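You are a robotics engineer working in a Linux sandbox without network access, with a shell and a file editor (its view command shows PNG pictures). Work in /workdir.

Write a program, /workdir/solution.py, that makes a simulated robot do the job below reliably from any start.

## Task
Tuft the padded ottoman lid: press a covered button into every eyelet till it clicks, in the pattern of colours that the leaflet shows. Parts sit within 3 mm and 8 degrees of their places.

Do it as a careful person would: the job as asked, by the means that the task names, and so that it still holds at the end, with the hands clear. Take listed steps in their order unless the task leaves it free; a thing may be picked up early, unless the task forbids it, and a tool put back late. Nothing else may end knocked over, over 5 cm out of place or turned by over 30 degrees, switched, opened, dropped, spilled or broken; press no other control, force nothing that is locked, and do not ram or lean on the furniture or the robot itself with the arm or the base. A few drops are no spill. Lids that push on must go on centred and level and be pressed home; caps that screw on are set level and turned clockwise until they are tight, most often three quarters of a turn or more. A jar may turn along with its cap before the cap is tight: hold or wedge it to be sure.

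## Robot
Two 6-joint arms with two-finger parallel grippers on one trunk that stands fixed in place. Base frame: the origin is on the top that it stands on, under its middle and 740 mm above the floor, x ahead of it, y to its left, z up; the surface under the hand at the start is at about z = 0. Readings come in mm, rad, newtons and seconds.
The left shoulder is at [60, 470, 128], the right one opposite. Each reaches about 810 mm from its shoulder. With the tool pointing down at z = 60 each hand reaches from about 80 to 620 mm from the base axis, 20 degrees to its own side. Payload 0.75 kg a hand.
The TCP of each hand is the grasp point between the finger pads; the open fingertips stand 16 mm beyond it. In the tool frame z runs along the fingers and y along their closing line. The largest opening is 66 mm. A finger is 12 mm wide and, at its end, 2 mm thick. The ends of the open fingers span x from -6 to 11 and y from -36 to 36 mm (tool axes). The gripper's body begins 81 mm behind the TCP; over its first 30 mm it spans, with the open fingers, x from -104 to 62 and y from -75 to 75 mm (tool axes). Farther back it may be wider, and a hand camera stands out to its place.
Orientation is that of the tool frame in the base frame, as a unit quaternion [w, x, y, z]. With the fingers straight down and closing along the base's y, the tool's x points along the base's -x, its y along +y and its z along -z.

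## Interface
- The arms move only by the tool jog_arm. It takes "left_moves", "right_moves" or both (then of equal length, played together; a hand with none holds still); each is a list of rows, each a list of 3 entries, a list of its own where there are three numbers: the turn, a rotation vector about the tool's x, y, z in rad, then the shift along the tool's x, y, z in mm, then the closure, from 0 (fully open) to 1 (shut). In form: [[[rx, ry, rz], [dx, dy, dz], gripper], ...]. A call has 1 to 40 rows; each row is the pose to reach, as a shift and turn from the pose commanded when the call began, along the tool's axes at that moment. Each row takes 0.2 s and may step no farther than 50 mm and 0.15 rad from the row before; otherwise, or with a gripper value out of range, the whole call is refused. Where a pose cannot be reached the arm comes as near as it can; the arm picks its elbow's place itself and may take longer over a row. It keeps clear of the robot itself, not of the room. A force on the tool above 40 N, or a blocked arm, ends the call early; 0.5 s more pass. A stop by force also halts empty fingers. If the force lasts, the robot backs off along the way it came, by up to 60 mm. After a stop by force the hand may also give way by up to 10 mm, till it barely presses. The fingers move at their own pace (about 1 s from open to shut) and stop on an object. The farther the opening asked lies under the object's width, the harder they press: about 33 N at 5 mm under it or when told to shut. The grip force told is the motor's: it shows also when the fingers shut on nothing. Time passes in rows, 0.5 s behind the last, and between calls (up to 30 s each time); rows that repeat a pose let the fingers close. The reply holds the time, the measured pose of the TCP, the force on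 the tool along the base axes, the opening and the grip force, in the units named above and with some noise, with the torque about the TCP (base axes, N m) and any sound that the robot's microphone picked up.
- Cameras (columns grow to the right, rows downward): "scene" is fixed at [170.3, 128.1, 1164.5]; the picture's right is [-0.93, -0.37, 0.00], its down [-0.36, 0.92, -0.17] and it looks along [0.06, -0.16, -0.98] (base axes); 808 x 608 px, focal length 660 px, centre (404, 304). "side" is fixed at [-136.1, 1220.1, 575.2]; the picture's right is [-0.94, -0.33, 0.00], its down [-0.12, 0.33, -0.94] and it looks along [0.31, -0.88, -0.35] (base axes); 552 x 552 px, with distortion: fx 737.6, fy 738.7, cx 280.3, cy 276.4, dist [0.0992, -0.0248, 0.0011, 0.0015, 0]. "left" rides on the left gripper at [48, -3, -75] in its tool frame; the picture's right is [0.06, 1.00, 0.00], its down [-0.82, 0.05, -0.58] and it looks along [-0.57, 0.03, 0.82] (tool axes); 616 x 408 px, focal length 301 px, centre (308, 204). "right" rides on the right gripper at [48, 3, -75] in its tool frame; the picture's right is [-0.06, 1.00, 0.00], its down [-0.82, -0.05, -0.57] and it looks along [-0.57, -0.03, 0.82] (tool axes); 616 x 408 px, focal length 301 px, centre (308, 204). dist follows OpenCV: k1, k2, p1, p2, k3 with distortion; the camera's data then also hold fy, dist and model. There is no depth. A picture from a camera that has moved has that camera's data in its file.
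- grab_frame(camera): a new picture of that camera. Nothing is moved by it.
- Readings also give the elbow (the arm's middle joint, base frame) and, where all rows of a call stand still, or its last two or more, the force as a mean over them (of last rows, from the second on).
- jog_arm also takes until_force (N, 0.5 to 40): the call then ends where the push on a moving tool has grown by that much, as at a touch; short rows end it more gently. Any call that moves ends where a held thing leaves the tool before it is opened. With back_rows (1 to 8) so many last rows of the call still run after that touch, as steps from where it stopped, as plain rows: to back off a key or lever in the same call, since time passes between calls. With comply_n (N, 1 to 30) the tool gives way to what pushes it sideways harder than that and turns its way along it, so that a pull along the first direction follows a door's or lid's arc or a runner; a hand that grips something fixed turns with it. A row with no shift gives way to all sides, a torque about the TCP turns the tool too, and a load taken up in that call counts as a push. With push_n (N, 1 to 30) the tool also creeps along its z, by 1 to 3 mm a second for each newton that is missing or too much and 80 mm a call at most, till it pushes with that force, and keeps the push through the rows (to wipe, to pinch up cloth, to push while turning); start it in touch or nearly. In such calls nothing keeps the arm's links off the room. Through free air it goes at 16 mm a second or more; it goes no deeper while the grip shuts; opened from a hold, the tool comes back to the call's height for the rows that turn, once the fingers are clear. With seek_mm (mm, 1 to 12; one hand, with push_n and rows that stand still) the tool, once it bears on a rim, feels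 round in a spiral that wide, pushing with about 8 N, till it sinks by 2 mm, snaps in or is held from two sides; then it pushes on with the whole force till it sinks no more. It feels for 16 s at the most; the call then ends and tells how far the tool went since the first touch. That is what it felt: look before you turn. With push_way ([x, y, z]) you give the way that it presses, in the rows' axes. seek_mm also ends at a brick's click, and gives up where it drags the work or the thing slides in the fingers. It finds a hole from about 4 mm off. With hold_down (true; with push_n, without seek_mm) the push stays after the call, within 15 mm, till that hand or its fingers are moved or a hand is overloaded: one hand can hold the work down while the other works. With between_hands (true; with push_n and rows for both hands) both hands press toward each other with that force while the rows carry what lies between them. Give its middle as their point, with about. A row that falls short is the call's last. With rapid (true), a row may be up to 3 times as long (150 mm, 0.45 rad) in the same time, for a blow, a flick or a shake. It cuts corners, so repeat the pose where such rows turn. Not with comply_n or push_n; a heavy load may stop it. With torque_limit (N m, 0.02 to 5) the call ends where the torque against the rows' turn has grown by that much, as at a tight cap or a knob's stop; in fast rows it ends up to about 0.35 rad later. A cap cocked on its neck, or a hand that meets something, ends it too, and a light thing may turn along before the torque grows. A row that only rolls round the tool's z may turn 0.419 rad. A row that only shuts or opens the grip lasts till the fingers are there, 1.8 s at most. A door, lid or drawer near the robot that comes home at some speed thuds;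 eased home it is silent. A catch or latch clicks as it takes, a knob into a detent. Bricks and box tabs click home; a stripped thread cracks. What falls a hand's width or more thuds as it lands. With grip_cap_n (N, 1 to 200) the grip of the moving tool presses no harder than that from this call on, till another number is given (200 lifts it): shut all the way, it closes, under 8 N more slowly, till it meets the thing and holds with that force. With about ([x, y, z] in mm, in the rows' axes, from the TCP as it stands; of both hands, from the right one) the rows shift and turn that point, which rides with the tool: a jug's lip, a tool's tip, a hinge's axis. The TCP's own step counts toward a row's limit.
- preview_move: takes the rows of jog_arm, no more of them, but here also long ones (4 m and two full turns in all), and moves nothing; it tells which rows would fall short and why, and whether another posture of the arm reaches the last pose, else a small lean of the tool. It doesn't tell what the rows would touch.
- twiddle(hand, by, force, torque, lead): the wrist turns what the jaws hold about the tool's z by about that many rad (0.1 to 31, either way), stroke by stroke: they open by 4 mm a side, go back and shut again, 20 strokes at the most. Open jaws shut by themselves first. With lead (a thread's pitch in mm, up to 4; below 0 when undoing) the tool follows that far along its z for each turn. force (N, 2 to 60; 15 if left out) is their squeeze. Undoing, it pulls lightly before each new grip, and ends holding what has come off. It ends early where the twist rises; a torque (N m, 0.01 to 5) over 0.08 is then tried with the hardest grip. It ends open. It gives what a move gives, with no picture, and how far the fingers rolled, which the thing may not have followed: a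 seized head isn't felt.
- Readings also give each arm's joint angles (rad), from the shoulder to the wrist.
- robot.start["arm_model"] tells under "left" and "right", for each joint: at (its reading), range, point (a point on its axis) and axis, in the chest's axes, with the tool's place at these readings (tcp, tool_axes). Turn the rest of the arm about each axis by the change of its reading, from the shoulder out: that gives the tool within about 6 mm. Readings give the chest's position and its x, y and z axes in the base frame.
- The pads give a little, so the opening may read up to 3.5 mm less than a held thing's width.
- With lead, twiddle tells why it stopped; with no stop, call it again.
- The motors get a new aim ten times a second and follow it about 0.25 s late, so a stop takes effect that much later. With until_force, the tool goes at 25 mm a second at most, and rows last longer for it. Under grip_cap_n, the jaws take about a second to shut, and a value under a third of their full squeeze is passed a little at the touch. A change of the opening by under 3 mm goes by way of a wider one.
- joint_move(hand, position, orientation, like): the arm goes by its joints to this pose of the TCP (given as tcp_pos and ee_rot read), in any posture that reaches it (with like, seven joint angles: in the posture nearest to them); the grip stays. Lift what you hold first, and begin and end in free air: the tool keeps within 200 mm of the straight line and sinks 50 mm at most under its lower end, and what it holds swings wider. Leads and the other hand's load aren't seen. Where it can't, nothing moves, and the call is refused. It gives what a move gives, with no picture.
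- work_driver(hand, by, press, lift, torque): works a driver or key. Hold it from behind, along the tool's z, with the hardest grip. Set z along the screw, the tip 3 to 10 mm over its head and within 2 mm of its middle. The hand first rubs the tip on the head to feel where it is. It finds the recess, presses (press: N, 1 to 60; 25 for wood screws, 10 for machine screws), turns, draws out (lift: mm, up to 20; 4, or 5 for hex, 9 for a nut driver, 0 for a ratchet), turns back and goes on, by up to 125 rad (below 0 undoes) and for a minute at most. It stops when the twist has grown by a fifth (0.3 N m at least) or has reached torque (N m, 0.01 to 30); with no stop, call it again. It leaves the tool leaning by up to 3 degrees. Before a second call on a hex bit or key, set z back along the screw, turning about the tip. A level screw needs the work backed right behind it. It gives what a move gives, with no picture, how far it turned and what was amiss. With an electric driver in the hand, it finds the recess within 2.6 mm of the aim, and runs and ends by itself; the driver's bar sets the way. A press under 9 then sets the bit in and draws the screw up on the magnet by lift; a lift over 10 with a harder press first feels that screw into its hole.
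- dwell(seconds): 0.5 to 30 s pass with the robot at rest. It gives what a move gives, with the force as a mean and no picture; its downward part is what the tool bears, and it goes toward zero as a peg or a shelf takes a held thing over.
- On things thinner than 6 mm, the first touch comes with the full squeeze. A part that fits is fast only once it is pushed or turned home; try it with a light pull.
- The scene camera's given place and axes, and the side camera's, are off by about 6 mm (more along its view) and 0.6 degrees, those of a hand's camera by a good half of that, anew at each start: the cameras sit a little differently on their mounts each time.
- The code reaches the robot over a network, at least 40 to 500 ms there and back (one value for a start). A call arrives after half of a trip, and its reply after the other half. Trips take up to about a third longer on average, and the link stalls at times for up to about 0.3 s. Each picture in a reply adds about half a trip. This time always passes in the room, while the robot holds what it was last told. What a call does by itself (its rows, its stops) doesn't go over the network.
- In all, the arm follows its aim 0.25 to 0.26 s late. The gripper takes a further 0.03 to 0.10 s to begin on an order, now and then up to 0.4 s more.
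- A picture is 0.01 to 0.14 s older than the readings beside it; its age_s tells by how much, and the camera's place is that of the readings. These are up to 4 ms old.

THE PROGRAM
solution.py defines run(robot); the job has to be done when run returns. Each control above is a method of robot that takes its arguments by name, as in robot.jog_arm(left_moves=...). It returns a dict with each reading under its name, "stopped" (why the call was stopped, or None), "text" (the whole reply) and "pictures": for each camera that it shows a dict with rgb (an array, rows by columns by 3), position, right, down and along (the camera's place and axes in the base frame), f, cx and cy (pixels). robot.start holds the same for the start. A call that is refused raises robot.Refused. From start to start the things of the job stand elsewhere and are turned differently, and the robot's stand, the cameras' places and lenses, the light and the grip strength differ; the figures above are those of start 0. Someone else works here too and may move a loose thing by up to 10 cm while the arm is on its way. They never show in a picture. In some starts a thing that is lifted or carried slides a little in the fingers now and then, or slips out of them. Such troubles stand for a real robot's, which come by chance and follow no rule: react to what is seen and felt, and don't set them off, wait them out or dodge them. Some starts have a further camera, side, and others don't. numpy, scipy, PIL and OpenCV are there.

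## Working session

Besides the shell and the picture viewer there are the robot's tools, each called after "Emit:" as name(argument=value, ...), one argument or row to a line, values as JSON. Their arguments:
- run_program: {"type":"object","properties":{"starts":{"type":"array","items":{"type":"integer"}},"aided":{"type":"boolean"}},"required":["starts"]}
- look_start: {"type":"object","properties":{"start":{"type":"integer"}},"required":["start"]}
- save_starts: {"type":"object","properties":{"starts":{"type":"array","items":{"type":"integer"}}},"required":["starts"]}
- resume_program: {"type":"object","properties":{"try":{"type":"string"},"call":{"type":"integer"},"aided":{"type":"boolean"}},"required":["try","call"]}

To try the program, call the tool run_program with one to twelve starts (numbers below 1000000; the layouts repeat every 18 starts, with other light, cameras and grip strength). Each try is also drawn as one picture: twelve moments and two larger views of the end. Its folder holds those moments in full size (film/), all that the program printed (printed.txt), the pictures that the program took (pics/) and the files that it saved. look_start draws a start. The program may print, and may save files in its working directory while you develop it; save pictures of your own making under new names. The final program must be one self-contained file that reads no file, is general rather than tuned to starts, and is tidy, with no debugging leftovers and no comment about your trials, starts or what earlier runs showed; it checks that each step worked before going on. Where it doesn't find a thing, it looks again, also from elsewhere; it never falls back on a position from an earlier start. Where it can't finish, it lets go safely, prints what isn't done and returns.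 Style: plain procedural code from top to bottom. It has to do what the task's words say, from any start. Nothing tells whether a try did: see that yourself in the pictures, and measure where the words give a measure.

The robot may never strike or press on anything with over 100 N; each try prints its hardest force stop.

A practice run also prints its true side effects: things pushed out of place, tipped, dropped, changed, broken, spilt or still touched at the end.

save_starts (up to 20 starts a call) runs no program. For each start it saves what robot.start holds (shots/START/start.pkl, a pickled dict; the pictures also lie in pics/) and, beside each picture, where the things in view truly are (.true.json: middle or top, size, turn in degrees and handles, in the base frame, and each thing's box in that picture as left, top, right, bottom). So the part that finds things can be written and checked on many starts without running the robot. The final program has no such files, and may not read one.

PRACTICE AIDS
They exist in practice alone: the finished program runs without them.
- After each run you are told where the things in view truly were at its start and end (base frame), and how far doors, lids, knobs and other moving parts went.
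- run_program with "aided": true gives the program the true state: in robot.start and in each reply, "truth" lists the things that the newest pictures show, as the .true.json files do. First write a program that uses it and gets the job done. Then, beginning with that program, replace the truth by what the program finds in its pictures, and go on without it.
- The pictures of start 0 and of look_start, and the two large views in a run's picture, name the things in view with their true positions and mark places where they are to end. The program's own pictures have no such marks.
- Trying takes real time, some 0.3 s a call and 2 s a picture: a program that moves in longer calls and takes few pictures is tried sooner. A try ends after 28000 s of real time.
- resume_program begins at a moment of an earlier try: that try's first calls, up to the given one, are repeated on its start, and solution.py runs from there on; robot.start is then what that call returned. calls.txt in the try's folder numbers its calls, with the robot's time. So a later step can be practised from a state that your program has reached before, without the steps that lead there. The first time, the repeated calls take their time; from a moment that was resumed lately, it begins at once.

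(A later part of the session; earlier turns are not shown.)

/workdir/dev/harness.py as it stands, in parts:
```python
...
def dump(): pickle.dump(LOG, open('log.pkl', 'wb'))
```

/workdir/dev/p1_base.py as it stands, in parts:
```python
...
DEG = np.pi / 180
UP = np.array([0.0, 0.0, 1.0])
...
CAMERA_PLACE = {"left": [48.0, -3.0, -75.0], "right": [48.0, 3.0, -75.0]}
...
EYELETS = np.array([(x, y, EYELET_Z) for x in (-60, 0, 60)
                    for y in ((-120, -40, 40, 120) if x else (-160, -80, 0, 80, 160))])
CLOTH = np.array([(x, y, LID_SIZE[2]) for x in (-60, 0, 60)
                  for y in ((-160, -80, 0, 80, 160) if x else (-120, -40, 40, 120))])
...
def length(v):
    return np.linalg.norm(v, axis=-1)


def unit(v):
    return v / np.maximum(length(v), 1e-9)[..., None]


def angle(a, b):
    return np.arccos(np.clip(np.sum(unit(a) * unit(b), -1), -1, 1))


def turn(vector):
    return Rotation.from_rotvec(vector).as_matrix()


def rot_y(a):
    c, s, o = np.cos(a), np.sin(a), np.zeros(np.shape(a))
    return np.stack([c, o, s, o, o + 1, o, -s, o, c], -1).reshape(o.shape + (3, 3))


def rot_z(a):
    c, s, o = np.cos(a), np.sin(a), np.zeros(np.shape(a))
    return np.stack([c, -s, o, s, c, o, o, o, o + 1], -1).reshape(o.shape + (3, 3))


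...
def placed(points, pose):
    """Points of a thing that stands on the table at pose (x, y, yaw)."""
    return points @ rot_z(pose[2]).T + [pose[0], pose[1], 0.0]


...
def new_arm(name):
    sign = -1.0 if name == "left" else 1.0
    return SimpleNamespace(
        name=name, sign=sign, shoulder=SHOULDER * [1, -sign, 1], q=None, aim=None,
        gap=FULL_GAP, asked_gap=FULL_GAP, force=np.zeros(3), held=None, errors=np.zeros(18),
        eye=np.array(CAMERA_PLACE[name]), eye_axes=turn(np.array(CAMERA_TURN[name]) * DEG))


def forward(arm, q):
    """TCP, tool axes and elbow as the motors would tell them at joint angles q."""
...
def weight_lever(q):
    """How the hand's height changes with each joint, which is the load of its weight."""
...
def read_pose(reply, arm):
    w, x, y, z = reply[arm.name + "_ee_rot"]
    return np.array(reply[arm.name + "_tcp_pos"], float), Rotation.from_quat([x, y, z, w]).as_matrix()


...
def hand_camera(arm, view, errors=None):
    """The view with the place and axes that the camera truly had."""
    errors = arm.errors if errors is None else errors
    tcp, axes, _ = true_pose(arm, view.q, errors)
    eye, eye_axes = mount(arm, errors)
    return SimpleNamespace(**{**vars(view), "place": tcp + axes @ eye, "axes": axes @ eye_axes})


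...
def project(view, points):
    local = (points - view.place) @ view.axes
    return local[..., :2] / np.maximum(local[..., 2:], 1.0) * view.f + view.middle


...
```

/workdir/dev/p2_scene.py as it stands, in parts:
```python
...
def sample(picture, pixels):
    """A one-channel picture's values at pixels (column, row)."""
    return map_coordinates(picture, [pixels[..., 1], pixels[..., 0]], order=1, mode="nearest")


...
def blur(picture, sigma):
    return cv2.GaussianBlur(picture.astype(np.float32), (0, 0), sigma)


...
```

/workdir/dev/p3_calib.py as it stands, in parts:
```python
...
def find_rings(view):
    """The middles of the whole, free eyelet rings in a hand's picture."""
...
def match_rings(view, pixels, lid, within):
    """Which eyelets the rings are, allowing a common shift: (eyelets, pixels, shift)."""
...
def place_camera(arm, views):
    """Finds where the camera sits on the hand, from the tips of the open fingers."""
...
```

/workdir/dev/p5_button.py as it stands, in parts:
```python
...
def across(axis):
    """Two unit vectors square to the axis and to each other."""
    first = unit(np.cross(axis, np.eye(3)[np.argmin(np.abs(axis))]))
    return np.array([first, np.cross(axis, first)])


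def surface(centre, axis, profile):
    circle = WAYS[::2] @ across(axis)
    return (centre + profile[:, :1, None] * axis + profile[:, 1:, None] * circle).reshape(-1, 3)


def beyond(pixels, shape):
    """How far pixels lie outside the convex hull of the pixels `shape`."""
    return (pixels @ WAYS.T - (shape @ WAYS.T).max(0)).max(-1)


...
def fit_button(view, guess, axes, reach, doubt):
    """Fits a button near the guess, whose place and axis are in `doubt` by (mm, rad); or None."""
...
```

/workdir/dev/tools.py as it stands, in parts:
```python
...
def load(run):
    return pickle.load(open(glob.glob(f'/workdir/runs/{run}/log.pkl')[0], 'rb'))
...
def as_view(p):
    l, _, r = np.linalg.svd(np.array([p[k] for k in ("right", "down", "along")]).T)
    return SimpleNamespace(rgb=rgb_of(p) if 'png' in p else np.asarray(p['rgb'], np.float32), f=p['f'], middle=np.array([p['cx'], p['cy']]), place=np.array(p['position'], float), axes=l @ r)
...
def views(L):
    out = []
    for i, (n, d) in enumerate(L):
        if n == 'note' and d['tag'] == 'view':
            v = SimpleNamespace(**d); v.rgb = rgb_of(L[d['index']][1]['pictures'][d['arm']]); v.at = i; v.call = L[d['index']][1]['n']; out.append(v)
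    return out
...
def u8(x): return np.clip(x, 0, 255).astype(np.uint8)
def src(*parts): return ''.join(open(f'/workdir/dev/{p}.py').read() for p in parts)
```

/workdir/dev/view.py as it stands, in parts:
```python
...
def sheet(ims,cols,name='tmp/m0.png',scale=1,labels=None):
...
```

View /workdir/tmp/m0.png

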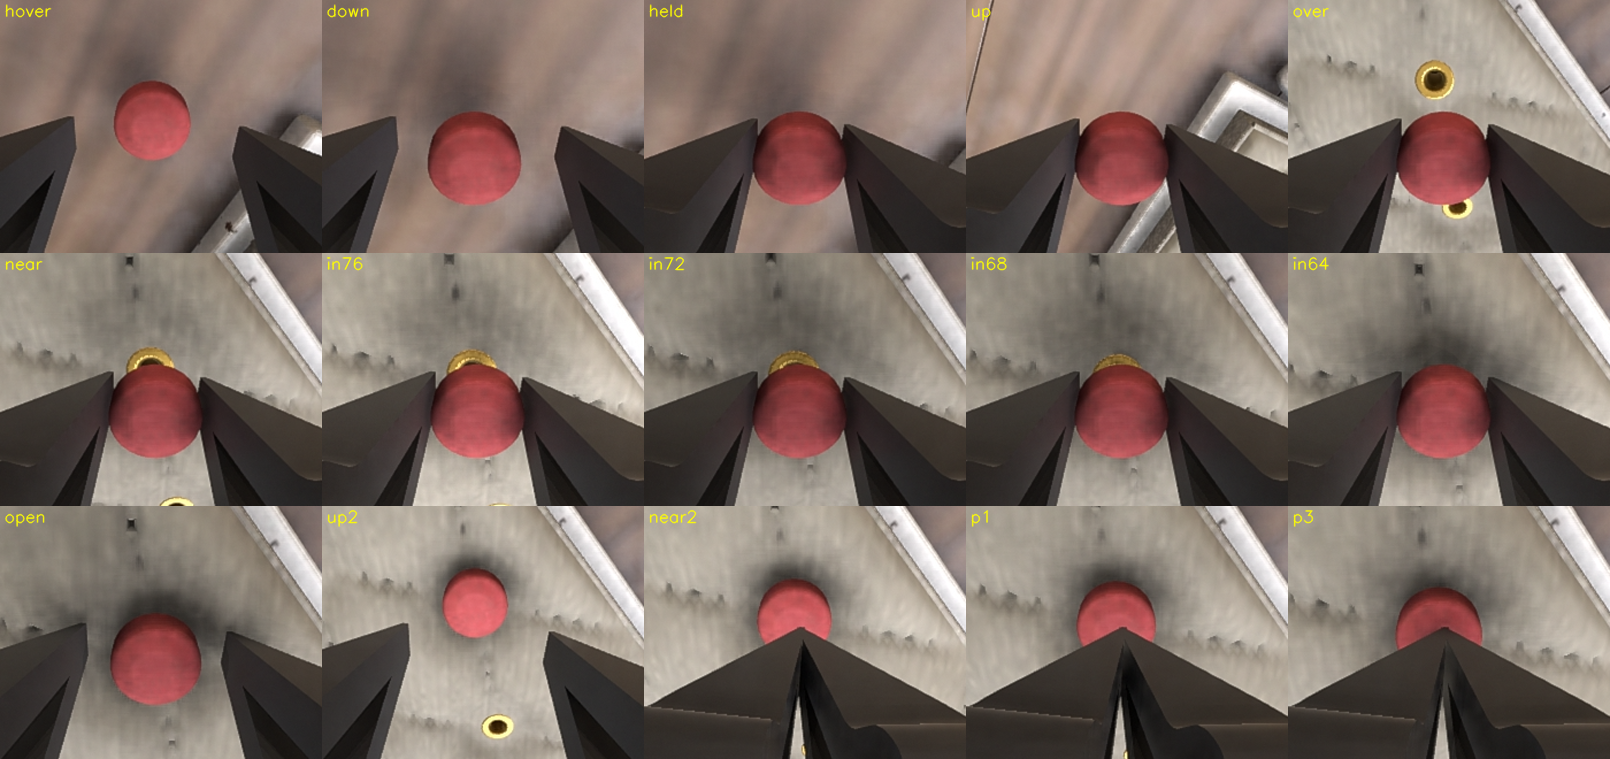

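```bash
cd /workdir; cat > tmp/t12.py <<'E'
import sys; sys.path.insert(0,'/workdir/dev')
from tools import *
exec(src('p1_base','p2_scene','p3_calib','p4_leaflet','p5_button'))
L=load('009_start0'); V=views(L)
tint={'left':np.array([.05,.01,-.06]),'right':np.array([.02,.01,-.03])}
D=[]
for i,(n,d) in enumerate(L):
    if n=='note' and d['tag']=='button' and d['ok']:
        v=[v for v in V if v.at<i][-1]; v.tint=tint[v.arm]; D.append((v,d))
F={}
for k in [0,1,2,3,8,9,12,13,24,25,4,5,14,15,7,11]:
    v,d=D[k]; g=SimpleNamespace(**d['b'])
    if d['truth']['tilt']==0: f=fit_button(v,g,[-UP],13,(12,0.002))
    elif k==15: g.axis=F[14].axis; g.centre=F[14].centre; f=fit_button(v,g,[g.axis],6,(12,0.1))
    else: f=fit_button(v,g,ALL_AXES,13,(12,1.0))
    F[k]=f
K=list(F)
def unpack(x):
    H=np.array([(x[0],x[1]),(x[2],13),(x[3],x[4]),(x[5],x[6]),(x[7],x[8])]); return H
def pose(k,y):
    f=F[k]; ax=f.axis if D[k][1]['truth']['tilt']==0 else unit(f.axis+y[3:]@across(f.axis)/20)
    return f.centre+y[:3],ax
def res(x):
    H=unpack(x); out=[(x[:9]-x0[:9])/2,[(x[7]+8.3)*5,(x[0]-5.7)*5]]
    for j,k in enumerate(K):
        y=x[9+5*j:14+5*j]; c,a=pose(k,y); v=D[k][0]
        out.append(beyond(F[k].edges[0],project(v,surface(c,a,H)))/0.3)
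        if len(F[k].edges[1]) and D[k][1]['truth']['tilt']: out.append(beyond(F[k].edges[1],project(v,surface(c,a,STEM)))/1.0)
        out.append(y/5)
    return np.concatenate(out)
x0=np.r_[5.7,11.6,4.2,-4.3,12,-6.8,9,-8.3,3,np.zeros(5*len(K))]
r=least_squares(res,x0,loss='cauchy',max_nfev=30); print(unpack(r.x))
ims=[]
for j,k in enumerate(K):
    c,a=pose(k,r.x[9+5*j:14+5*j]); v,d=D[k]; m=beyond(F[k].edges[0],project(v,surface(c,a,unpack(r.x))))
    print(k,'err',c+6.7*a-d['truth']['centre'],'tilt %.0f'%(angle(a,-UP)/DEG),'med %.2f'%np.median(np.abs(m)))
    if k in (1,5,14,15,7,13):
        p=project(v,c+3*a); z=7; half=36; M=np.array([[z,0,z*(half-p[0])],[0,z,z*(half-p[1])]])
        im=u8(255*(np.maximum(cv2.warpAffine(v.rgb,M,(2*half*z,2*half*z),flags=cv2.INTER_CUBIC),0)/255)**.7).copy()
        for q in project(v,surface(c,a,np.vstack([unpack(r.x),STEM]))): cv2.circle(im,tuple(np.round(M@np.r_[q,1]).astype(int)),1,(0,255,0),-1)
        ims.append(im)
sheet(ims,3)
E
python3 tmp/t12.py
```

```text
[[ 5.62 12.56]
 [ 4.61 13.  ]
 [-3.49 12.67]
 [-5.54 10.38]
 [-7.68  3.65]]
0 err [-4.76 -4.65  4.24] tilt 0 med 0.06
1 err [-2.84 -4.03  2.05] tilt 0 med 0.13
2 err [-3.1   0.38  5.61] tilt 0 med 0.07
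3 err [-3.41 -2.34  6.09] tilt 0 med 0.16
8 err [-3.55 -0.84  5.65] tilt 0 med 0.06
9 err [-3.39  0.26  5.27] tilt 0 med 0.11
12 err [ 2.15 -4.53  0.97] tilt 0 med 0.13
13 err [ 1.69 -3.28  0.24] tilt 0 med 0.11
24 err [ 3.77 -3.74  3.89] tilt 0 med 0.10
25 err [ 1.4  -2.74 -0.51] tilt 0 med 0.08
4 err [-4.18 -7.09 -2.57] tilt 151 med 0.25
5 err [-2.28 -4.57  1.51] tilt 151 med 0.14
14 err [ 1.92 -3.61  0.44] tilt 90 med 0.14
15 err [ 0.56 -4.27 -0.09] tilt 94 med 0.10
7 err [-3.15 -0.57  5.6 ] tilt 0 med 0.15
11 err [-1.83 -0.1   6.53] tilt 0 med 0.15
```

View /workdir/tmp/m0.png

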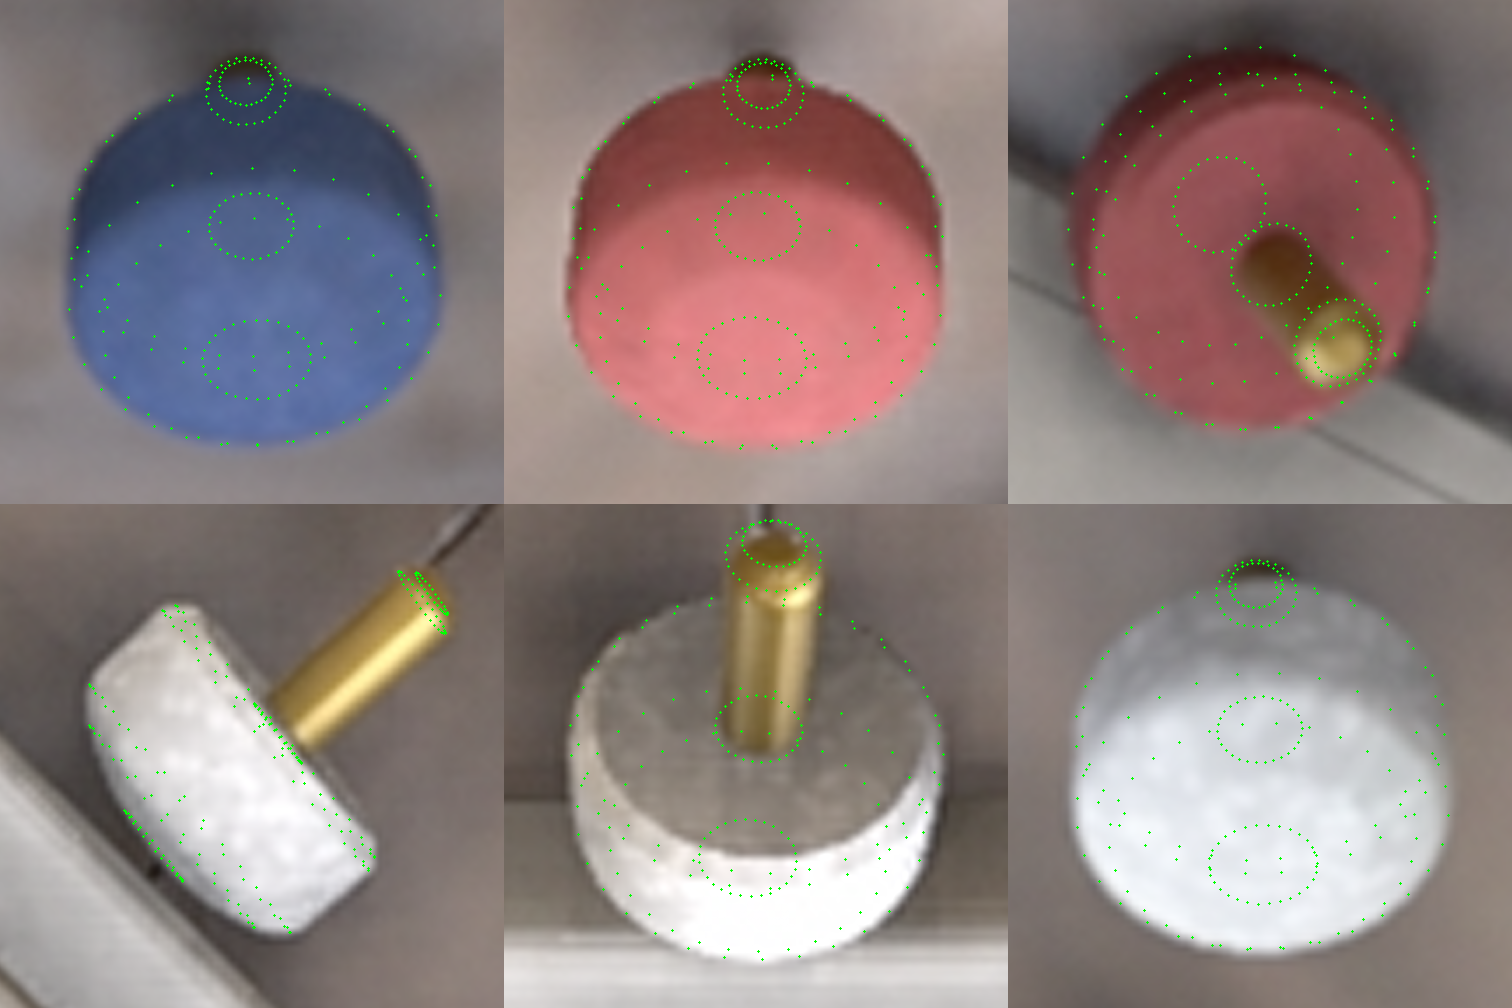

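```bash
cd /workdir; sed -i 's/^HEAD = .*/HEAD = np.array([(UNDERSIDE, 11.8), (4.3, HEAD_RADIUS), (-4.0, 12.4), (-6.3, 9.0), (-8.0, 3.0)])/; s/^STEM = .*/STEM = np.array([(UNDERSIDE, STEM_RADIUS), (STEM_TIP - 1.3, STEM_RADIUS), (STEM_TIP, 1.8)])/' dev/p5_button.py
cat > tmp/t13.py <<'E'
import sys; sys.path.insert(0,'/workdir/dev')
from tools import *
exec(src('p1_base','p2_scene','p3_calib','p4_leaflet','p5_button'))
run=sys.argv[1]
L=load(run); V=views(L)
J=[d for n,d in L if n=='note' and d['tag']=='job'][0]
lid=[t for t in L[0][1]['truth'] if 'lid' in t['name']][0]
out={'lid':lid,'J':J}
for h in ('left','right'):
    a=new_arm(h); C=[v for v in V if v.arm==h]; a.errors=J['errors'][h=='right']
    v=C[0]; px=project(v,placed(CLOTH,v.lid)); px=px[np.all((px>0)&(px<[616,140]),1)]
    c=np.log(np.median([sample(blur(v.rgb[...,k],2),px) for k in range(3)],1)+4); tint=c-c.mean()
    S=[];B=[]
    for k,v in enumerate(C):
        w,p,_=match_rings(hand_camera(a,v),find_rings(hand_camera(a,v)),J['lid'],35)
        if len(w)>=3: S.append((v.q,w,p,k<7))
    for i,(n,d) in enumerate(L):
        if n=='note' and d['tag']=='button' and d['ok'] and d['truth']['tilt']==0:
            v=[v for v in V if v.at<i][-1]; v.tint=tint
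            if v.arm!=h: continue
            f=fit_button(v,SimpleNamespace(**d['b']),[-UP],13,(12,0.002))
            B.append((v.q,(f.centre-v.place)@v.axes,np.array(d['truth']['centre'])+[0,0,6.7],f.share,f.colour))
    b=new_arm(h); place_camera(b,C[:7])
    out[h]=dict(S=S,B=B,f=C[0].f,middle=C[0].middle,tipeye=b.eye)
pickle.dump(out,open(f'tmp/cal_{run}.pkl','wb'))
E
python3 tmp/t13.py 009_start0
cat > tmp/t14.py <<'E'
import sys; sys.path.insert(0,'/workdir/dev')
from tools import *
exec(src('p1_base'))
for run in sys.argv[1:]:
  D=pickle.load(open(f'tmp/cal_{run}.pkl','rb'))
  for h in ('left','right'):
    a=new_arm(h); d=D[h]
    def cam(y,q,model):
        lev=weight_lever(q); dq=y[:6]+y[6:12]*lev
        if 'b' in model: dq=dq+y[22:28]*np.tanh(lev/np.array([1,.05,.05,.01,.01,1]))
        if 'h' in model: dq=dq+y[28:34]*np.sin(q)+y[34:40]*np.cos(q)
        if 's' in model: dq=dq+y[28:34]*(q-[1,0,1.5,0,1.5,0])
        tcp,R,_=forward(a,q+dq); tcp=tcp+y[12:15]
        if 't' in model:
            T=turn(y[40:43]); tcp=a.shoulder+T@(tcp-a.shoulder); R=T@R
        tw=turn(y[15:18]); eye=CAMERA_PLACE[h]+y[18:21]
        return SimpleNamespace(place=tcp+R@eye,axes=R@tw@a.eye_axes,f=d['f'],middle=d['middle'])
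    sp=np.r_[[.035]*6,[.02]*6,2,2,3,[.006]*3,[4]*3,.01,[.01]*6,[.01]*12,[.005]*3]
    for model,useB in (('',0),('',1),('b',1),('h',1),('s',1),('t',1)):
      def res(x,full=False):
        y=x*sp
        P=placed(EYELETS,[*D['lid']['centre'][:2],D['J']['lid'][2]+y[21]])
        r=np.concatenate([(project(cam(y,q,model),P[w])-p).ravel() for q,w,p,c in d['S'] if c or useB])
        e=[]
        for q,loc,true,share,col in d['B']:
            c=cam(y,q,model); e.append(c.place+c.axes@loc-true)
        e=np.array(e)
        if full: return r,e
        return np.r_[r/.3,e.ravel()/0.8*useB,x]
      r=least_squares(res,np.zeros(len(sp)),max_nfev=20); y=r.x*sp; rr,e=res(r.x,True)
      print(h,model,useB,'rms %.2f'%rr.std(),'btn',e.mean(0),e.std(0),'off',y[:6]/DEG,'sag',y[7:11]/DEG,y[12:15],'tw',y[15:18]/DEG,'eye-tip',CAMERA_PLACE[h]+y[18:21]-d['tipeye'], 'x',y[22:][y[22:]**2>1e-8]/DEG)
E
python3 tmp/t14.py 009_start0
```

```text
left  0 rms 0.30 btn [1.68 0.43 4.85] [1.7  1.57 2.28] off [-0.97  1.23 -0.17  3.4  -0.98 -1.54] sag [ 0.98 -0.02  3.95 -0.81] [-2.2   4.65  2.55] tw [0.12 0.07 0.06] eye-tip [ 1.6   0.42 -0.11] x []
left  1 rms 0.43 btn [ 0.52 -0.97  4.49] [1.54 1.6  2.24] off [-1.26 -0.28 -0.94  3.42 -0.9  -1.46] sag [ 0.19 -1.47  3.96  1.62] [-3.75  1.91 -1.81] tw [0.07 0.02 0.05] eye-tip [ 1.79  0.15 -0.59] x []
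left b 1 rms 0.43 btn [ 0.5  -0.97  4.5 ] [1.54 1.57 2.23] off [-1.25 -0.27 -0.85  3.42 -0.93 -1.42] sag [ 0.18 -1.49  4.34  1.88] [-3.68  1.96 -1.55] tw [0.06 0.01 0.05] eye-tip [ 1.81  0.08 -0.48] x [ 0.02  0.07 -0.02 -0.01]
left h 1 rms 0.34 btn [ 0.42 -0.7   2.79] [1.78 1.31 3.31] off [-0.72  0.58 -0.04  3.8  -0.55 -1.55] sag [ 0.55 -1.18  0.23 -2.11] [-0.82  0.24 -2.01] tw [-0.01 -0.14  0.06] eye-tip [ 2.33 -0.28  0.8 ] x [-0.07  0.44 -0.21  0.44 -0.16 -0.07 -0.76 -1.18 -0.09 -0.31 -0.22  0.03]
left s 1 rms 0.37 btn [ 0.62 -0.82  3.31] [1.69 1.41 2.8 ] off [-1.18  0.21 -0.95  3.49 -0.76 -1.44] sag [ 1.7  -2.46  0.59 -1.97] [-0.39 -0.65 -2.07] tw [ 0.01 -0.17  0.06] eye-tip [ 2.61 -0.26  0.41] x [ 0.56  1.75  0.22  0.33  0.45 -0.04]
left t 1 rms 0.42 btn [ 0.48 -1.55  3.23] [1.57 1.38 2.13] off [-1.21  1.54 -1.78  3.4  -1.1  -1.38] sag [ 0.4  -2.52  1.88  1.45] [-4.3   3.34 -0.09] tw [0.06 0.2  0.05] eye-tip [1.12 0.01 0.56] x [-1.27 -0.8   0.02]
right  0 rms 0.45 btn [-1.79  0.99  6.03] [0.65 1.3  2.08] off [-0.06  1.28 -0.27 -1.25  0.99 -3.42] sag [ 0.71 -0.34  3.84  1.67] [1.28 2.85 2.63] tw [ 0.07 -0.47 -0.09] eye-tip [ 3.11  0.43 -1.03] x []
right  1 rms 0.51 btn [-0.4  -0.56  2.42] [0.53 0.63 2.57] off [ 0.37  1.23  1.45 -1.39  1.   -3.59] sag [1.12 1.8  5.93 0.54] [ 4.36  1.16 -2.88] tw [ 0.03 -0.43 -0.09] eye-tip [ 2.84  0.06 -2.35] x []
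right b 1 rms 0.40 btn [-0.13 -0.47  2.12] [0.59 0.83 2.72] off [ 0.34  1.4   1.04 -1.48  1.2  -3.89] sag [ 1.35  1.78  2.   -1.49] [ 3.34  0.99 -5.  ] tw [-0.1  -0.24 -0.1 ] eye-tip [ 2.06 -0.92 -3.38] x [-0.11 -0.08  0.22  0.09]
right h 1 rms 0.41 btn [-0.33 -0.28  1.7 ] [0.82 0.59 2.36] off [ 1.09  2.6  -0.07 -0.26  2.27 -3.86] sag [ 2.    0.97  0.06 -1.14] [ 3.66  0.9  -2.46] tw [-0.03 -0.31 -0.1 ] eye-tip [ 2.09 -0.36 -0.45] x [-0.56  0.81  0.91  0.82 -1.2  -0.07 -0.56 -0.79 -0.37 -1.21 -0.54 -0.19]
right s 1 rms 0.50 btn [-0.51 -0.65  2.31] [0.53 0.83 2.39] off [ 0.34  1.3   0.34 -1.37  0.98 -3.57] sag [1.29 0.41 2.95 0.07] [ 3.69  0.4  -2.92] tw [ 0.02 -0.41 -0.09] eye-tip [ 2.64  0.11 -2.03] x [-0.14  0.54  0.32  0.4   0.33 -0.1 ]
right t 1 rms 0.50 btn [-0.14  0.06  2.04] [0.38 0.7  1.89] off [ 0.31  2.08  0.75 -1.25  0.9  -3.41] sag [0.82 1.   3.24 0.04] [ 3.07  0.37 -2.22] tw [-0.06 -0.39 -0.09] eye-tip [ 2.66 -0.01 -0.72] x [ 0.74 -1.07  0.01]
```

```bash
cd /workdir; cat > tmp/t14.py <<'E'
import sys; sys.path.insert(0,'/workdir/dev')
from tools import *
exec(src('p1_base'))
for run in sys.argv[1:]:
  D=pickle.load(open(f'tmp/cal_{run}.pkl','rb'))
  for h in ('left','right'):
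    a=new_arm(h); d=D[h]
    def cam(y,q,model):
        lev=weight_lever(q); dq=y[:6]+y[6:12]*lev
        if 'b' in model: dq=dq+y[22:28]*np.tanh(lev/np.array([1,.05,.05,.01,.01,1]))
        if 'h' in model: dq=dq+y[28:34]*np.sin(q)+y[34:40]*np.cos(q)
        tcp,R,_=forward(a,q+dq); tcp=tcp+y[12:15]
        if 'm' in model:
            # sag of the wrist joints by a mass off the tool's axis
            _,A,_=forward(a,q); 
            sw=rot_z(a.sign*q[0]); fore=sw@rot_y(q[1]+q[2]); ax3=fore[:,2]; ax4=(fore@rot_z(a.sign*q[3]))[:,1]; ax5=A[:,2]
            tq=np.cross(A[:,0],-UP)
            dq=dq+np.r_[0,0,0,y[40]*tq@ax3,y[41]*tq@ax4,y[42]*tq@ax5]
            tcp,R,_=forward(a,q+dq); tcp=tcp+y[12:15]
        tw=turn(y[15:18]); eye=CAMERA_PLACE[h]+y[18:21]
        return SimpleNamespace(place=tcp+R@eye,axes=R@tw@a.eye_axes,f=d['f'],middle=d['middle'])
    sp=np.r_[[.035]*6,[.02]*6,2,2,3,[.006]*3,[4]*3,.01,[.01]*6,[.01]*12,[.02]*3]
    for model,useB in (('',0),('',1),('b',1),('m',1),('mb',1),('h',1)):
      def res(x,full=False):
        y=x*sp
        P=placed(EYELETS,[*D['lid']['centre'][:2],D['J']['lid'][2]+y[21]])
        r=np.concatenate([(project(cam(y,q,model),P[w])-p).ravel() for q,w,p,c in d['S'] if c or useB])
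        e=[];ratio=[]
        for q,loc,true,share,col in d['B']:
            c=cam(y,q,model); k=length(true-c.place)/length(loc); e.append(c.place+c.axes@loc*k-true); ratio.append(k)
        e=np.array(e)
        if full: return r,e,np.array(ratio)
        return np.r_[r/.3,e.ravel()/0.5*useB,x]
      r=least_squares(res,np.zeros(len(sp)),max_nfev=20); y=r.x*sp; rr,e,ratio=res(r.x,True)
      print(h,model,useB,'rms %.2f'%rr.std(),'btn',e.mean(0),e.std(0),'sag',y[7:11]/DEG,y[12:15],'eye-tip',CAMERA_PLACE[h]+y[18:21]-d['tipeye'], 'x',y[22:][y[22:]**2>1e-8]/DEG)
      if model in('','mb'): print('     ',' '.join('%s%.1f'%(b[4][0],100*(k-1)) for b,k in zip(d['B'],ratio)))
E
python3 tmp/t14.py 009_start0
```

```text
left  0 rms 0.30 btn [2.03 0.12 1.06] [1.61 1.61 2.09] sag [ 0.98 -0.02  3.95 -0.81] [-2.2   4.65  2.55] eye-tip [ 1.6   0.42 -0.11] x []
      r2.1 r1.2 w3.9 w1.8 w5.0 w0.4 w3.4 w1.8 b4.1 b0.4
left  1 rms 0.42 btn [ 0.46 -1.12  1.02] [1.54 1.52 1.87] sag [ 0.44 -0.45  3.74  1.73] [-3.53  1.54  1.1 ] eye-tip [ 2.96  0.2  -1.5 ] x []
      r3.0 r1.5 w4.9 w2.5 w4.7 w1.1 w4.3 w2.5 b4.6 b2.1
left b 1 rms 0.42 btn [ 0.44 -1.1   1.02] [1.5  1.51 1.84] sag [ 0.32 -0.25  3.85  2.59] [-3.6   1.7   2.37] eye-tip [ 3.19  0.08 -0.91] x [-0.04  0.01 -0.02 -0.08]
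left m 1 rms 0.38 btn [ 0.4  -1.21  1.03] [1.53 1.45 1.81] sag [0.19 0.41 3.66 1.16] [-3.33  1.23  1.32] eye-tip [ 3.8   0.3  -1.31] x [-0.11  0.29  1.53]
left mb 1 rms 0.37 btn [ 0.38 -1.24  1.03] [1.55 1.42 1.82] sag [0.19 0.47 4.35 0.87] [-3.19  1.25  1.12] eye-tip [ 3.95  0.24 -1.3 ] x [-0.02 -0.02 -0.03  0.02 -0.19  0.37  1.51]
      r3.0 r1.7 w4.8 w2.5 w4.3 w0.9 w4.3 w2.5 b4.7 b2.2
left h 1 rms 0.34 btn [ 0.35 -0.59  0.64] [1.72 1.26 1.96] sag [-0.09  0.16  0.31 -1.25] [-0.75  0.03 -0.11] eye-tip [ 3.14 -0.1  -1.11] x [ 0.24  0.27 -0.53  0.58  0.1   0.01 -0.36  0.41 -0.08 -0.44 -0.21  0.03]
right  0 rms 0.45 btn [-1.49  1.85  0.99] [0.64 1.6  1.49] sag [ 0.71 -0.34  3.84  1.67] [1.28 2.85 2.63] eye-tip [ 3.11  0.43 -1.03] x []
      b4.4 b2.0 b4.7 b2.2 w4.8 w2.6 b3.9 b2.1 w5.3 w2.0
right  1 rms 0.46 btn [0.05 0.16 0.2 ] [0.5  0.46 0.48] sag [1.11 1.21 5.18 1.11] [ 4.93  0.78 -0.16] eye-tip [ 3.25  0.23 -2.22] x []
      b4.1 b0.2 b3.3 b1.8 w3.6 w2.0 b2.7 b1.7 w4.9 w2.3
right b 1 rms 0.36 btn [0.18 0.13 0.14] [0.5  0.58 0.47] sag [ 1.22  1.37  1.44 -0.52] [ 4.25  0.95 -1.98] eye-tip [ 2.62 -0.6  -2.99] x [-0.12 -0.06  0.19  0.07]
right m 1 rms 0.43 btn [0.06 0.11 0.13] [0.44 0.46 0.36] sag [ 0.98  1.68  4.03 -1.  ] [ 4.71  0.69 -0.26] eye-tip [ 3.52  0.2  -1.24] x [0.38 0.29 1.16]
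right mb 1 rms 0.35 btn [0.16 0.13 0.14] [0.47 0.53 0.43] sag [ 1.03  1.68  0.92 -1.04] [ 4.32  0.89 -1.71] eye-tip [ 2.78 -0.47 -2.35] x [-0.1  -0.08  0.18  0.04  0.12  0.09  1.82]
      b4.0 b0.2 b2.7 b1.2 w3.2 w1.6 b2.3 b1.3 w4.7 w2.0
right h 1 rms 0.38 btn [-0.01  0.06  0.13] [0.54 0.5  0.49] sag [ 0.77  0.75 -0.3  -0.36] [ 4.2   0.37 -0.15] eye-tip [ 2.47 -0.07 -1.46] x [-0.29  0.09  0.23  0.91 -0.56 -0.04 -0.18 -0.2  -0.3  -0.88 -0.44 -0.19]
```

```bash
cd /workdir; cat > tmp/t15.py <<'E'
import sys; sys.path.insert(0,'/workdir/dev')
from tools import *
exec(src('p1_base','p2_scene','p3_calib'))
for k in range(18):
    S=pickle.load(open(f'shots/{k}/start.pkl','rb')); row=[]
    for h in ('left','right'):
        a=new_arm(h); v=as_view(S['pictures'][h]); tcp,R=read_pose(S,a)
        rep=(v.place-tcp)@R-CAMERA_PLACE[h]; tw=Rotation.from_matrix(R.T@v.axes@a.eye_axes.T).as_rotvec()/DEG
        place_camera(a,[v]); row+=[rep.round(1),tw.round(1),(a.eye-CAMERA_PLACE[h]).round(1),int(v.f)]
    print(k,*row)
E
python3 tmp/t15.py
```

```text
0 [-0.7  0.8 -1. ] [-0.1  0.1  0. ] [-2.4 -1.9  1.4] 301 [ 0.  -1.   0.6] [0.  0.1 0. ] [-2.4 -2.2 -1.1] 301
1 [ 0.4  0.8 -0.5] [-0.  -0.   0.1] [0. 0. 0.] 301 [-0.3 -1.   0.8] [ 0.  -0.1  0.1] [0. 0. 0.] 301
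2 [-0.9  0.5 -1.1] [ 0.   0.2 -0.1] [-1.5  1.3  3.7] 301 [ 3.7 -0.6  2.7] [ 0.1  0.1 -0.1] [0. 0. 0.] 301
3 [-0.1 -0.5 -0.7] [-0.  0. -0.] [0. 0. 0.] 301 [0.1 0.7 0.5] [ 0. -0.  0.] [-1.7  4.1 -1.9] 301
4 [ 0.2 -0.4 -0.7] [-0. -0. -0.] [ 1.9  1.4 -4.8] 301 [-0.6  0.6  0.6] [-0.  -0.1 -0. ] [0. 0. 0.] 301
5 [-0.7  0.1 -0.5] [ 0.  -0.1 -0.1] [-1.2  2.5 -0.1] 301 [0.9 0.1 0.7] [ 0.1 -0.  -0.1] [0. 0. 0.] 301
6 [ 0.5 -0.2 -0.7] [0.1 0.1 0. ] [-1.  -0.4 -3.9] 301 [-1.1  0.5  0.4] [0. 0. 0.] [ 3.8 -2.8 -3.7] 301
7 [-0.8  0.5 -0.6] [0.  0.1 0.1] [0. 0. 0.] 301 [ 0.3 -0.9  0.5] [0.1 0.1 0.2] [0. 0. 0.] 301
8 [-0.9 -0.4 -0.8] [-0.   0.1  0. ] [0. 0. 0.] 301 [1.1 0.3 0.5] [ 0.1 -0.   0.1] [0. 0. 0.] 301
9 [-1.  -0.4 -1.2] [ 0.  -0.1 -0. ] [0. 0. 0.] 301 [1.3 0.4 0.6] [ 0.1 -0.2  0.1] [0. 0. 0.] 301
10 [-1.1 -0.2 -1.1] [0.  0.1 0.1] [-7.   3.6  0.1] 301 [1.1 0.5 0.7] [ 0.1 -0.   0.1] [0. 0. 0.] 301
11 [-0.3  0.4 -0.8] [-0.2  0.1 -0.1] [-6.3 -2.8 -0.5] 301 [-0.4 -0.7  0.9] [-0.1  0.  -0. ] [-1.5  1.5 -4.9] 301
12 [ 0.6 -0.  -0.7] [ 0.   0.1 -0.1] [0. 0. 0.] 301 [-0.9  0.4  0.3] [ 0.1  0.1 -0.1] [0. 0. 0.] 301
13 [-0.8  0.1 -0.5] [-0.1  0.   0. ] [0. 0. 0.] 301 [ 0.8 -0.1  0.7] [-0. -0.  0.] [0. 0. 0.] 301
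14 [ 0.2  0.5 -0.2] [-0. -0.  0.] [0. 0. 0.] 301 [-0.8 -0.8  0.9] [ 0.1 -0.1 -0. ] [-4.5 -1.3  4.2] 301
15 [ 0.5  0.7 -0.7] [-0.1 -0.  -0. ] [0. 0. 0.] 301 [-0.8 -1.2  0.7] [-0.1 -0.   0. ] [ 2.1 -1.1 -3.4] 301
16 [ 0.6 -0.1 -0.8] [-0.1  0.   0.1] [-6.2 -5.3 -0.6] 301 [-0.8  0.2  0.6] [-0.  -0.1  0.1] [0. 0. 0.] 301
17 [ 0.3 -0.7 -0.8] [-0.1  0.  -0.2] [0. 0. 0.] 301 [-0.6  0.9  0.6] [-0.  -0.1 -0.1] [-2.   1.5 -2.3] 301
```

```bash
cd /workdir; cat > tmp/t16.py <<'E'
import sys; sys.path.insert(0,'/workdir/dev')
from tools import *
exec(src('p1_base','p2_scene','p3_calib'))
L=load('009_start0'); V=views(L)
ims=[]
sel=[]
for i,(n,d) in enumerate(L):
    if n=='note' and d['tag']=='button' and d['ok']: sel.append([v for v in V if v.at<i][-1])
for k in (7,13,14,11):
    v=sel[k]; z=1.4; im=cv2.resize(u8(v.rgb[:330]),None,fx=z,fy=z,interpolation=cv2.INTER_CUBIC)
    for size,col in (((234,424,0),(255,0,0)),((234,424,12),(0,255,0)),((210,400,50),(0,255,255))):
        c=placed(np.array([(-1,-1,2),(1,-1,2),(1,1,2),(-1,1,2),(-1,-1,2)])*np.array(size)/2,v.lid)
        for a,b in zip(c,c[1:]):
            P=np.linspace(a,b,60); P=P[(P-v.place)@v.axes[:,2]>10]
            for q in project(v,P): cv2.circle(im,tuple(np.round((q+.5)*z-.5).astype(int)),1,col,-1)
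    ims.append(im)
sheet(ims,2)
E
python3 tmp/t16.py
```

```text
(no output)
```

View /workdir/tmp/m0.png

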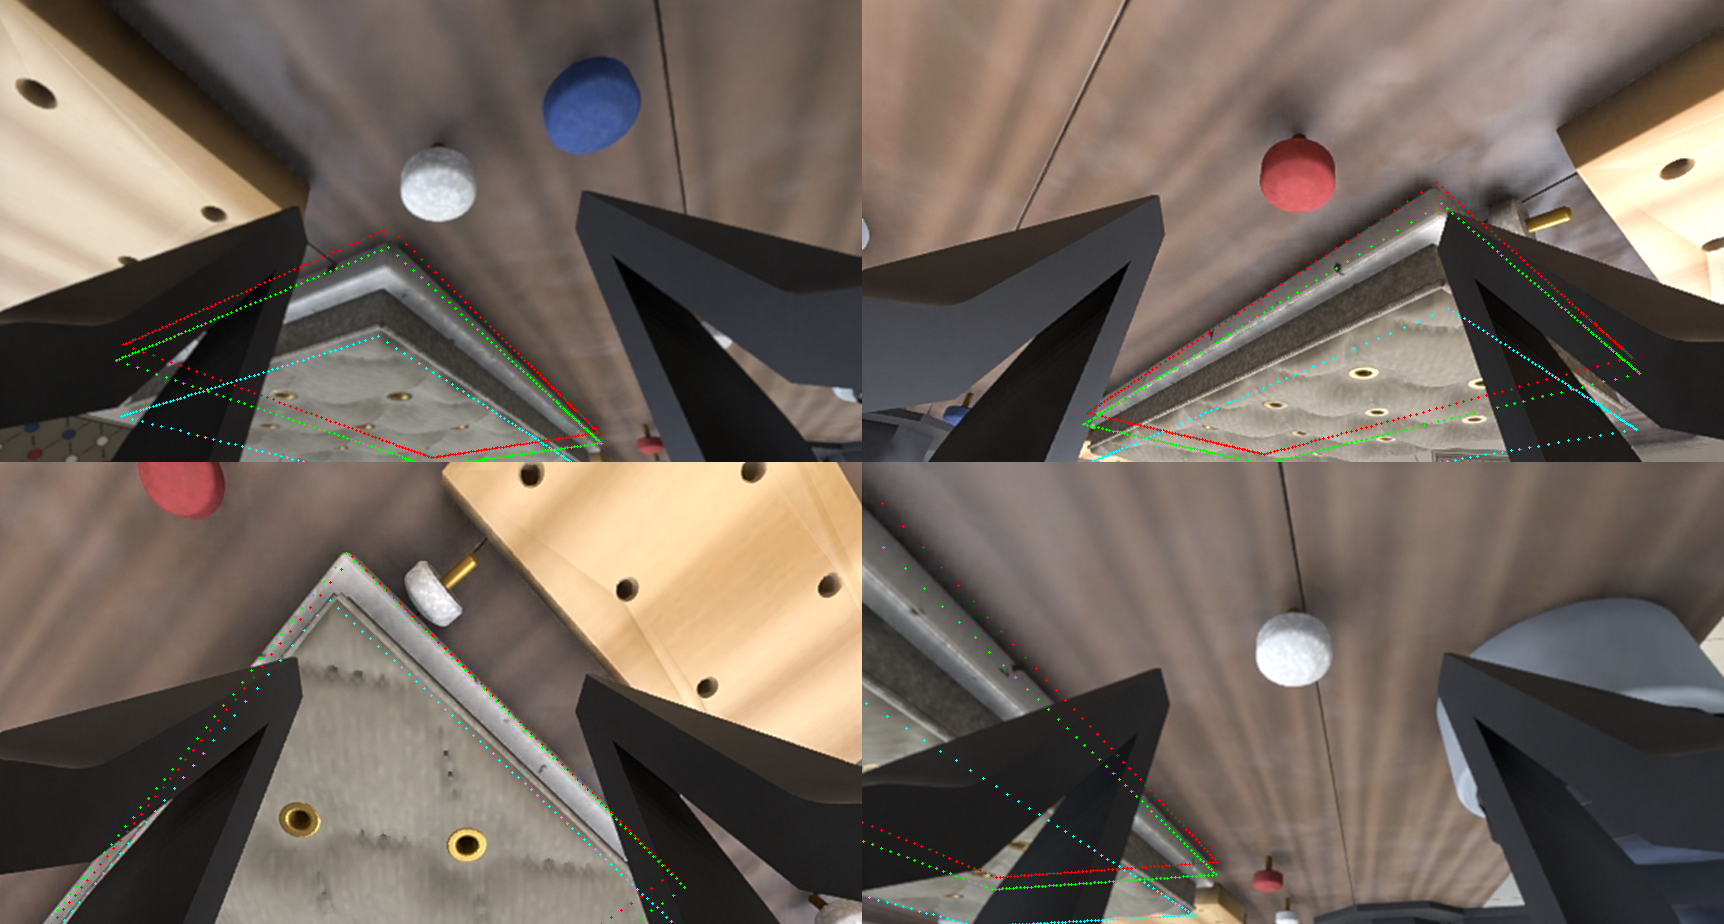

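```bash
cd /workdir; cat > tmp/t17.py <<'E'
import sys; sys.path.insert(0,'/workdir/dev')
from tools import *
exec(src('p1_base'))
M=[]
for f in sys.argv[1:]:
    for g in sorted(glob.glob(f'/workdir/runs/{f}/log.pkl')):
        M+=[dict(d,run=g) for n,d in pickle.load(open(g,'rb')) if n=='note' and d['tag']=='move' and not d['stopped'] and not d['kw']]
print(len(M))
E=np.array([forward(new_arm(m['arm']),m['q'])[0]-forward(new_arm(m['arm']),m['stops'][-1])[0] for m in M])
print('tcp err',E.mean(0),E.std(0),np.percentile(length(E),(50,90,100)))
D=np.array([m['cmd']-m['q'] for m in M]); Q=np.array([m['q'] for m in M]); lev=weight_lever(Q)
tr=np.array([m['stops'][-1]-(m['stops'][-2] if len(m['stops'])>1 else m['q0']) for m in M])
R=np.array([m['q']-m['stops'][-1] for m in M])
for j in range(6):
    k=np.abs(tr[:,j])>0.02; s=np.sign(tr[k,j]); A=np.c_[np.ones(k.sum()),lev[k,j],s,s*np.abs(lev[k,j])]
    c=np.linalg.lstsq(A,D[k,j],rcond=None)[0]
    print(j,k.sum(),'now mrad %.1f'%(1000*R[k,j].std()),'fit',c*1000,'res %.1f'%(1000*(D[k,j]-A@c).std()))
import matplotlib; matplotlib.use('Agg'); import matplotlib.pyplot as plt
f,ax=plt.subplots(2,3,figsize=(15,8))
for j in range(6):
    x=lev[:,j] if j in(1,2,3,4) else tr[:,j]
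    ax.flat[j].scatter(x,1000*D[:,j],c=np.clip(tr[:,j],-.05,.05),cmap='coolwarm',s=14,edgecolors='k',linewidths=.2)
plt.tight_layout(); plt.savefig('tmp/m0.png',dpi=80)
E
python3 tmp/t17.py '009*' '007*' '008*'
```

```text
84
tcp err [-0.32  0.37 -0.27] [1.16 1.27 1.88] [2.16 3.96 4.98]
0 74 now mrad 10.5 fit [ 6.06  0.   -4.96  0.  ] res 8.4
1 83 now mrad 5.0 fit [ 2.5  17.13  5.8   7.78] res 4.6
2 80 now mrad 6.5 fit [14.41 32.69 -3.69 15.22] res 6.4
3 35 now mrad 4.0 fit [ 0.01 52.57  2.14 49.56] res 2.9
4 80 now mrad 5.1 fit [ -0.23 -10.72   2.24 113.64] res 4.6
5 70 now mrad 9.0 fit [ 5.92  0.   -1.07  0.  ] res 8.3Traceback (most recent call last):
  File "/workdir/tmp/t17.py", line 18, in <module>
    import matplotlib; matplotlib.use('Agg'); import matplotlib.pyplot as plt
    ^^^^^^^^^^^^^^^^^
ModuleNotFoundError: No module named 'matplotlib'
```

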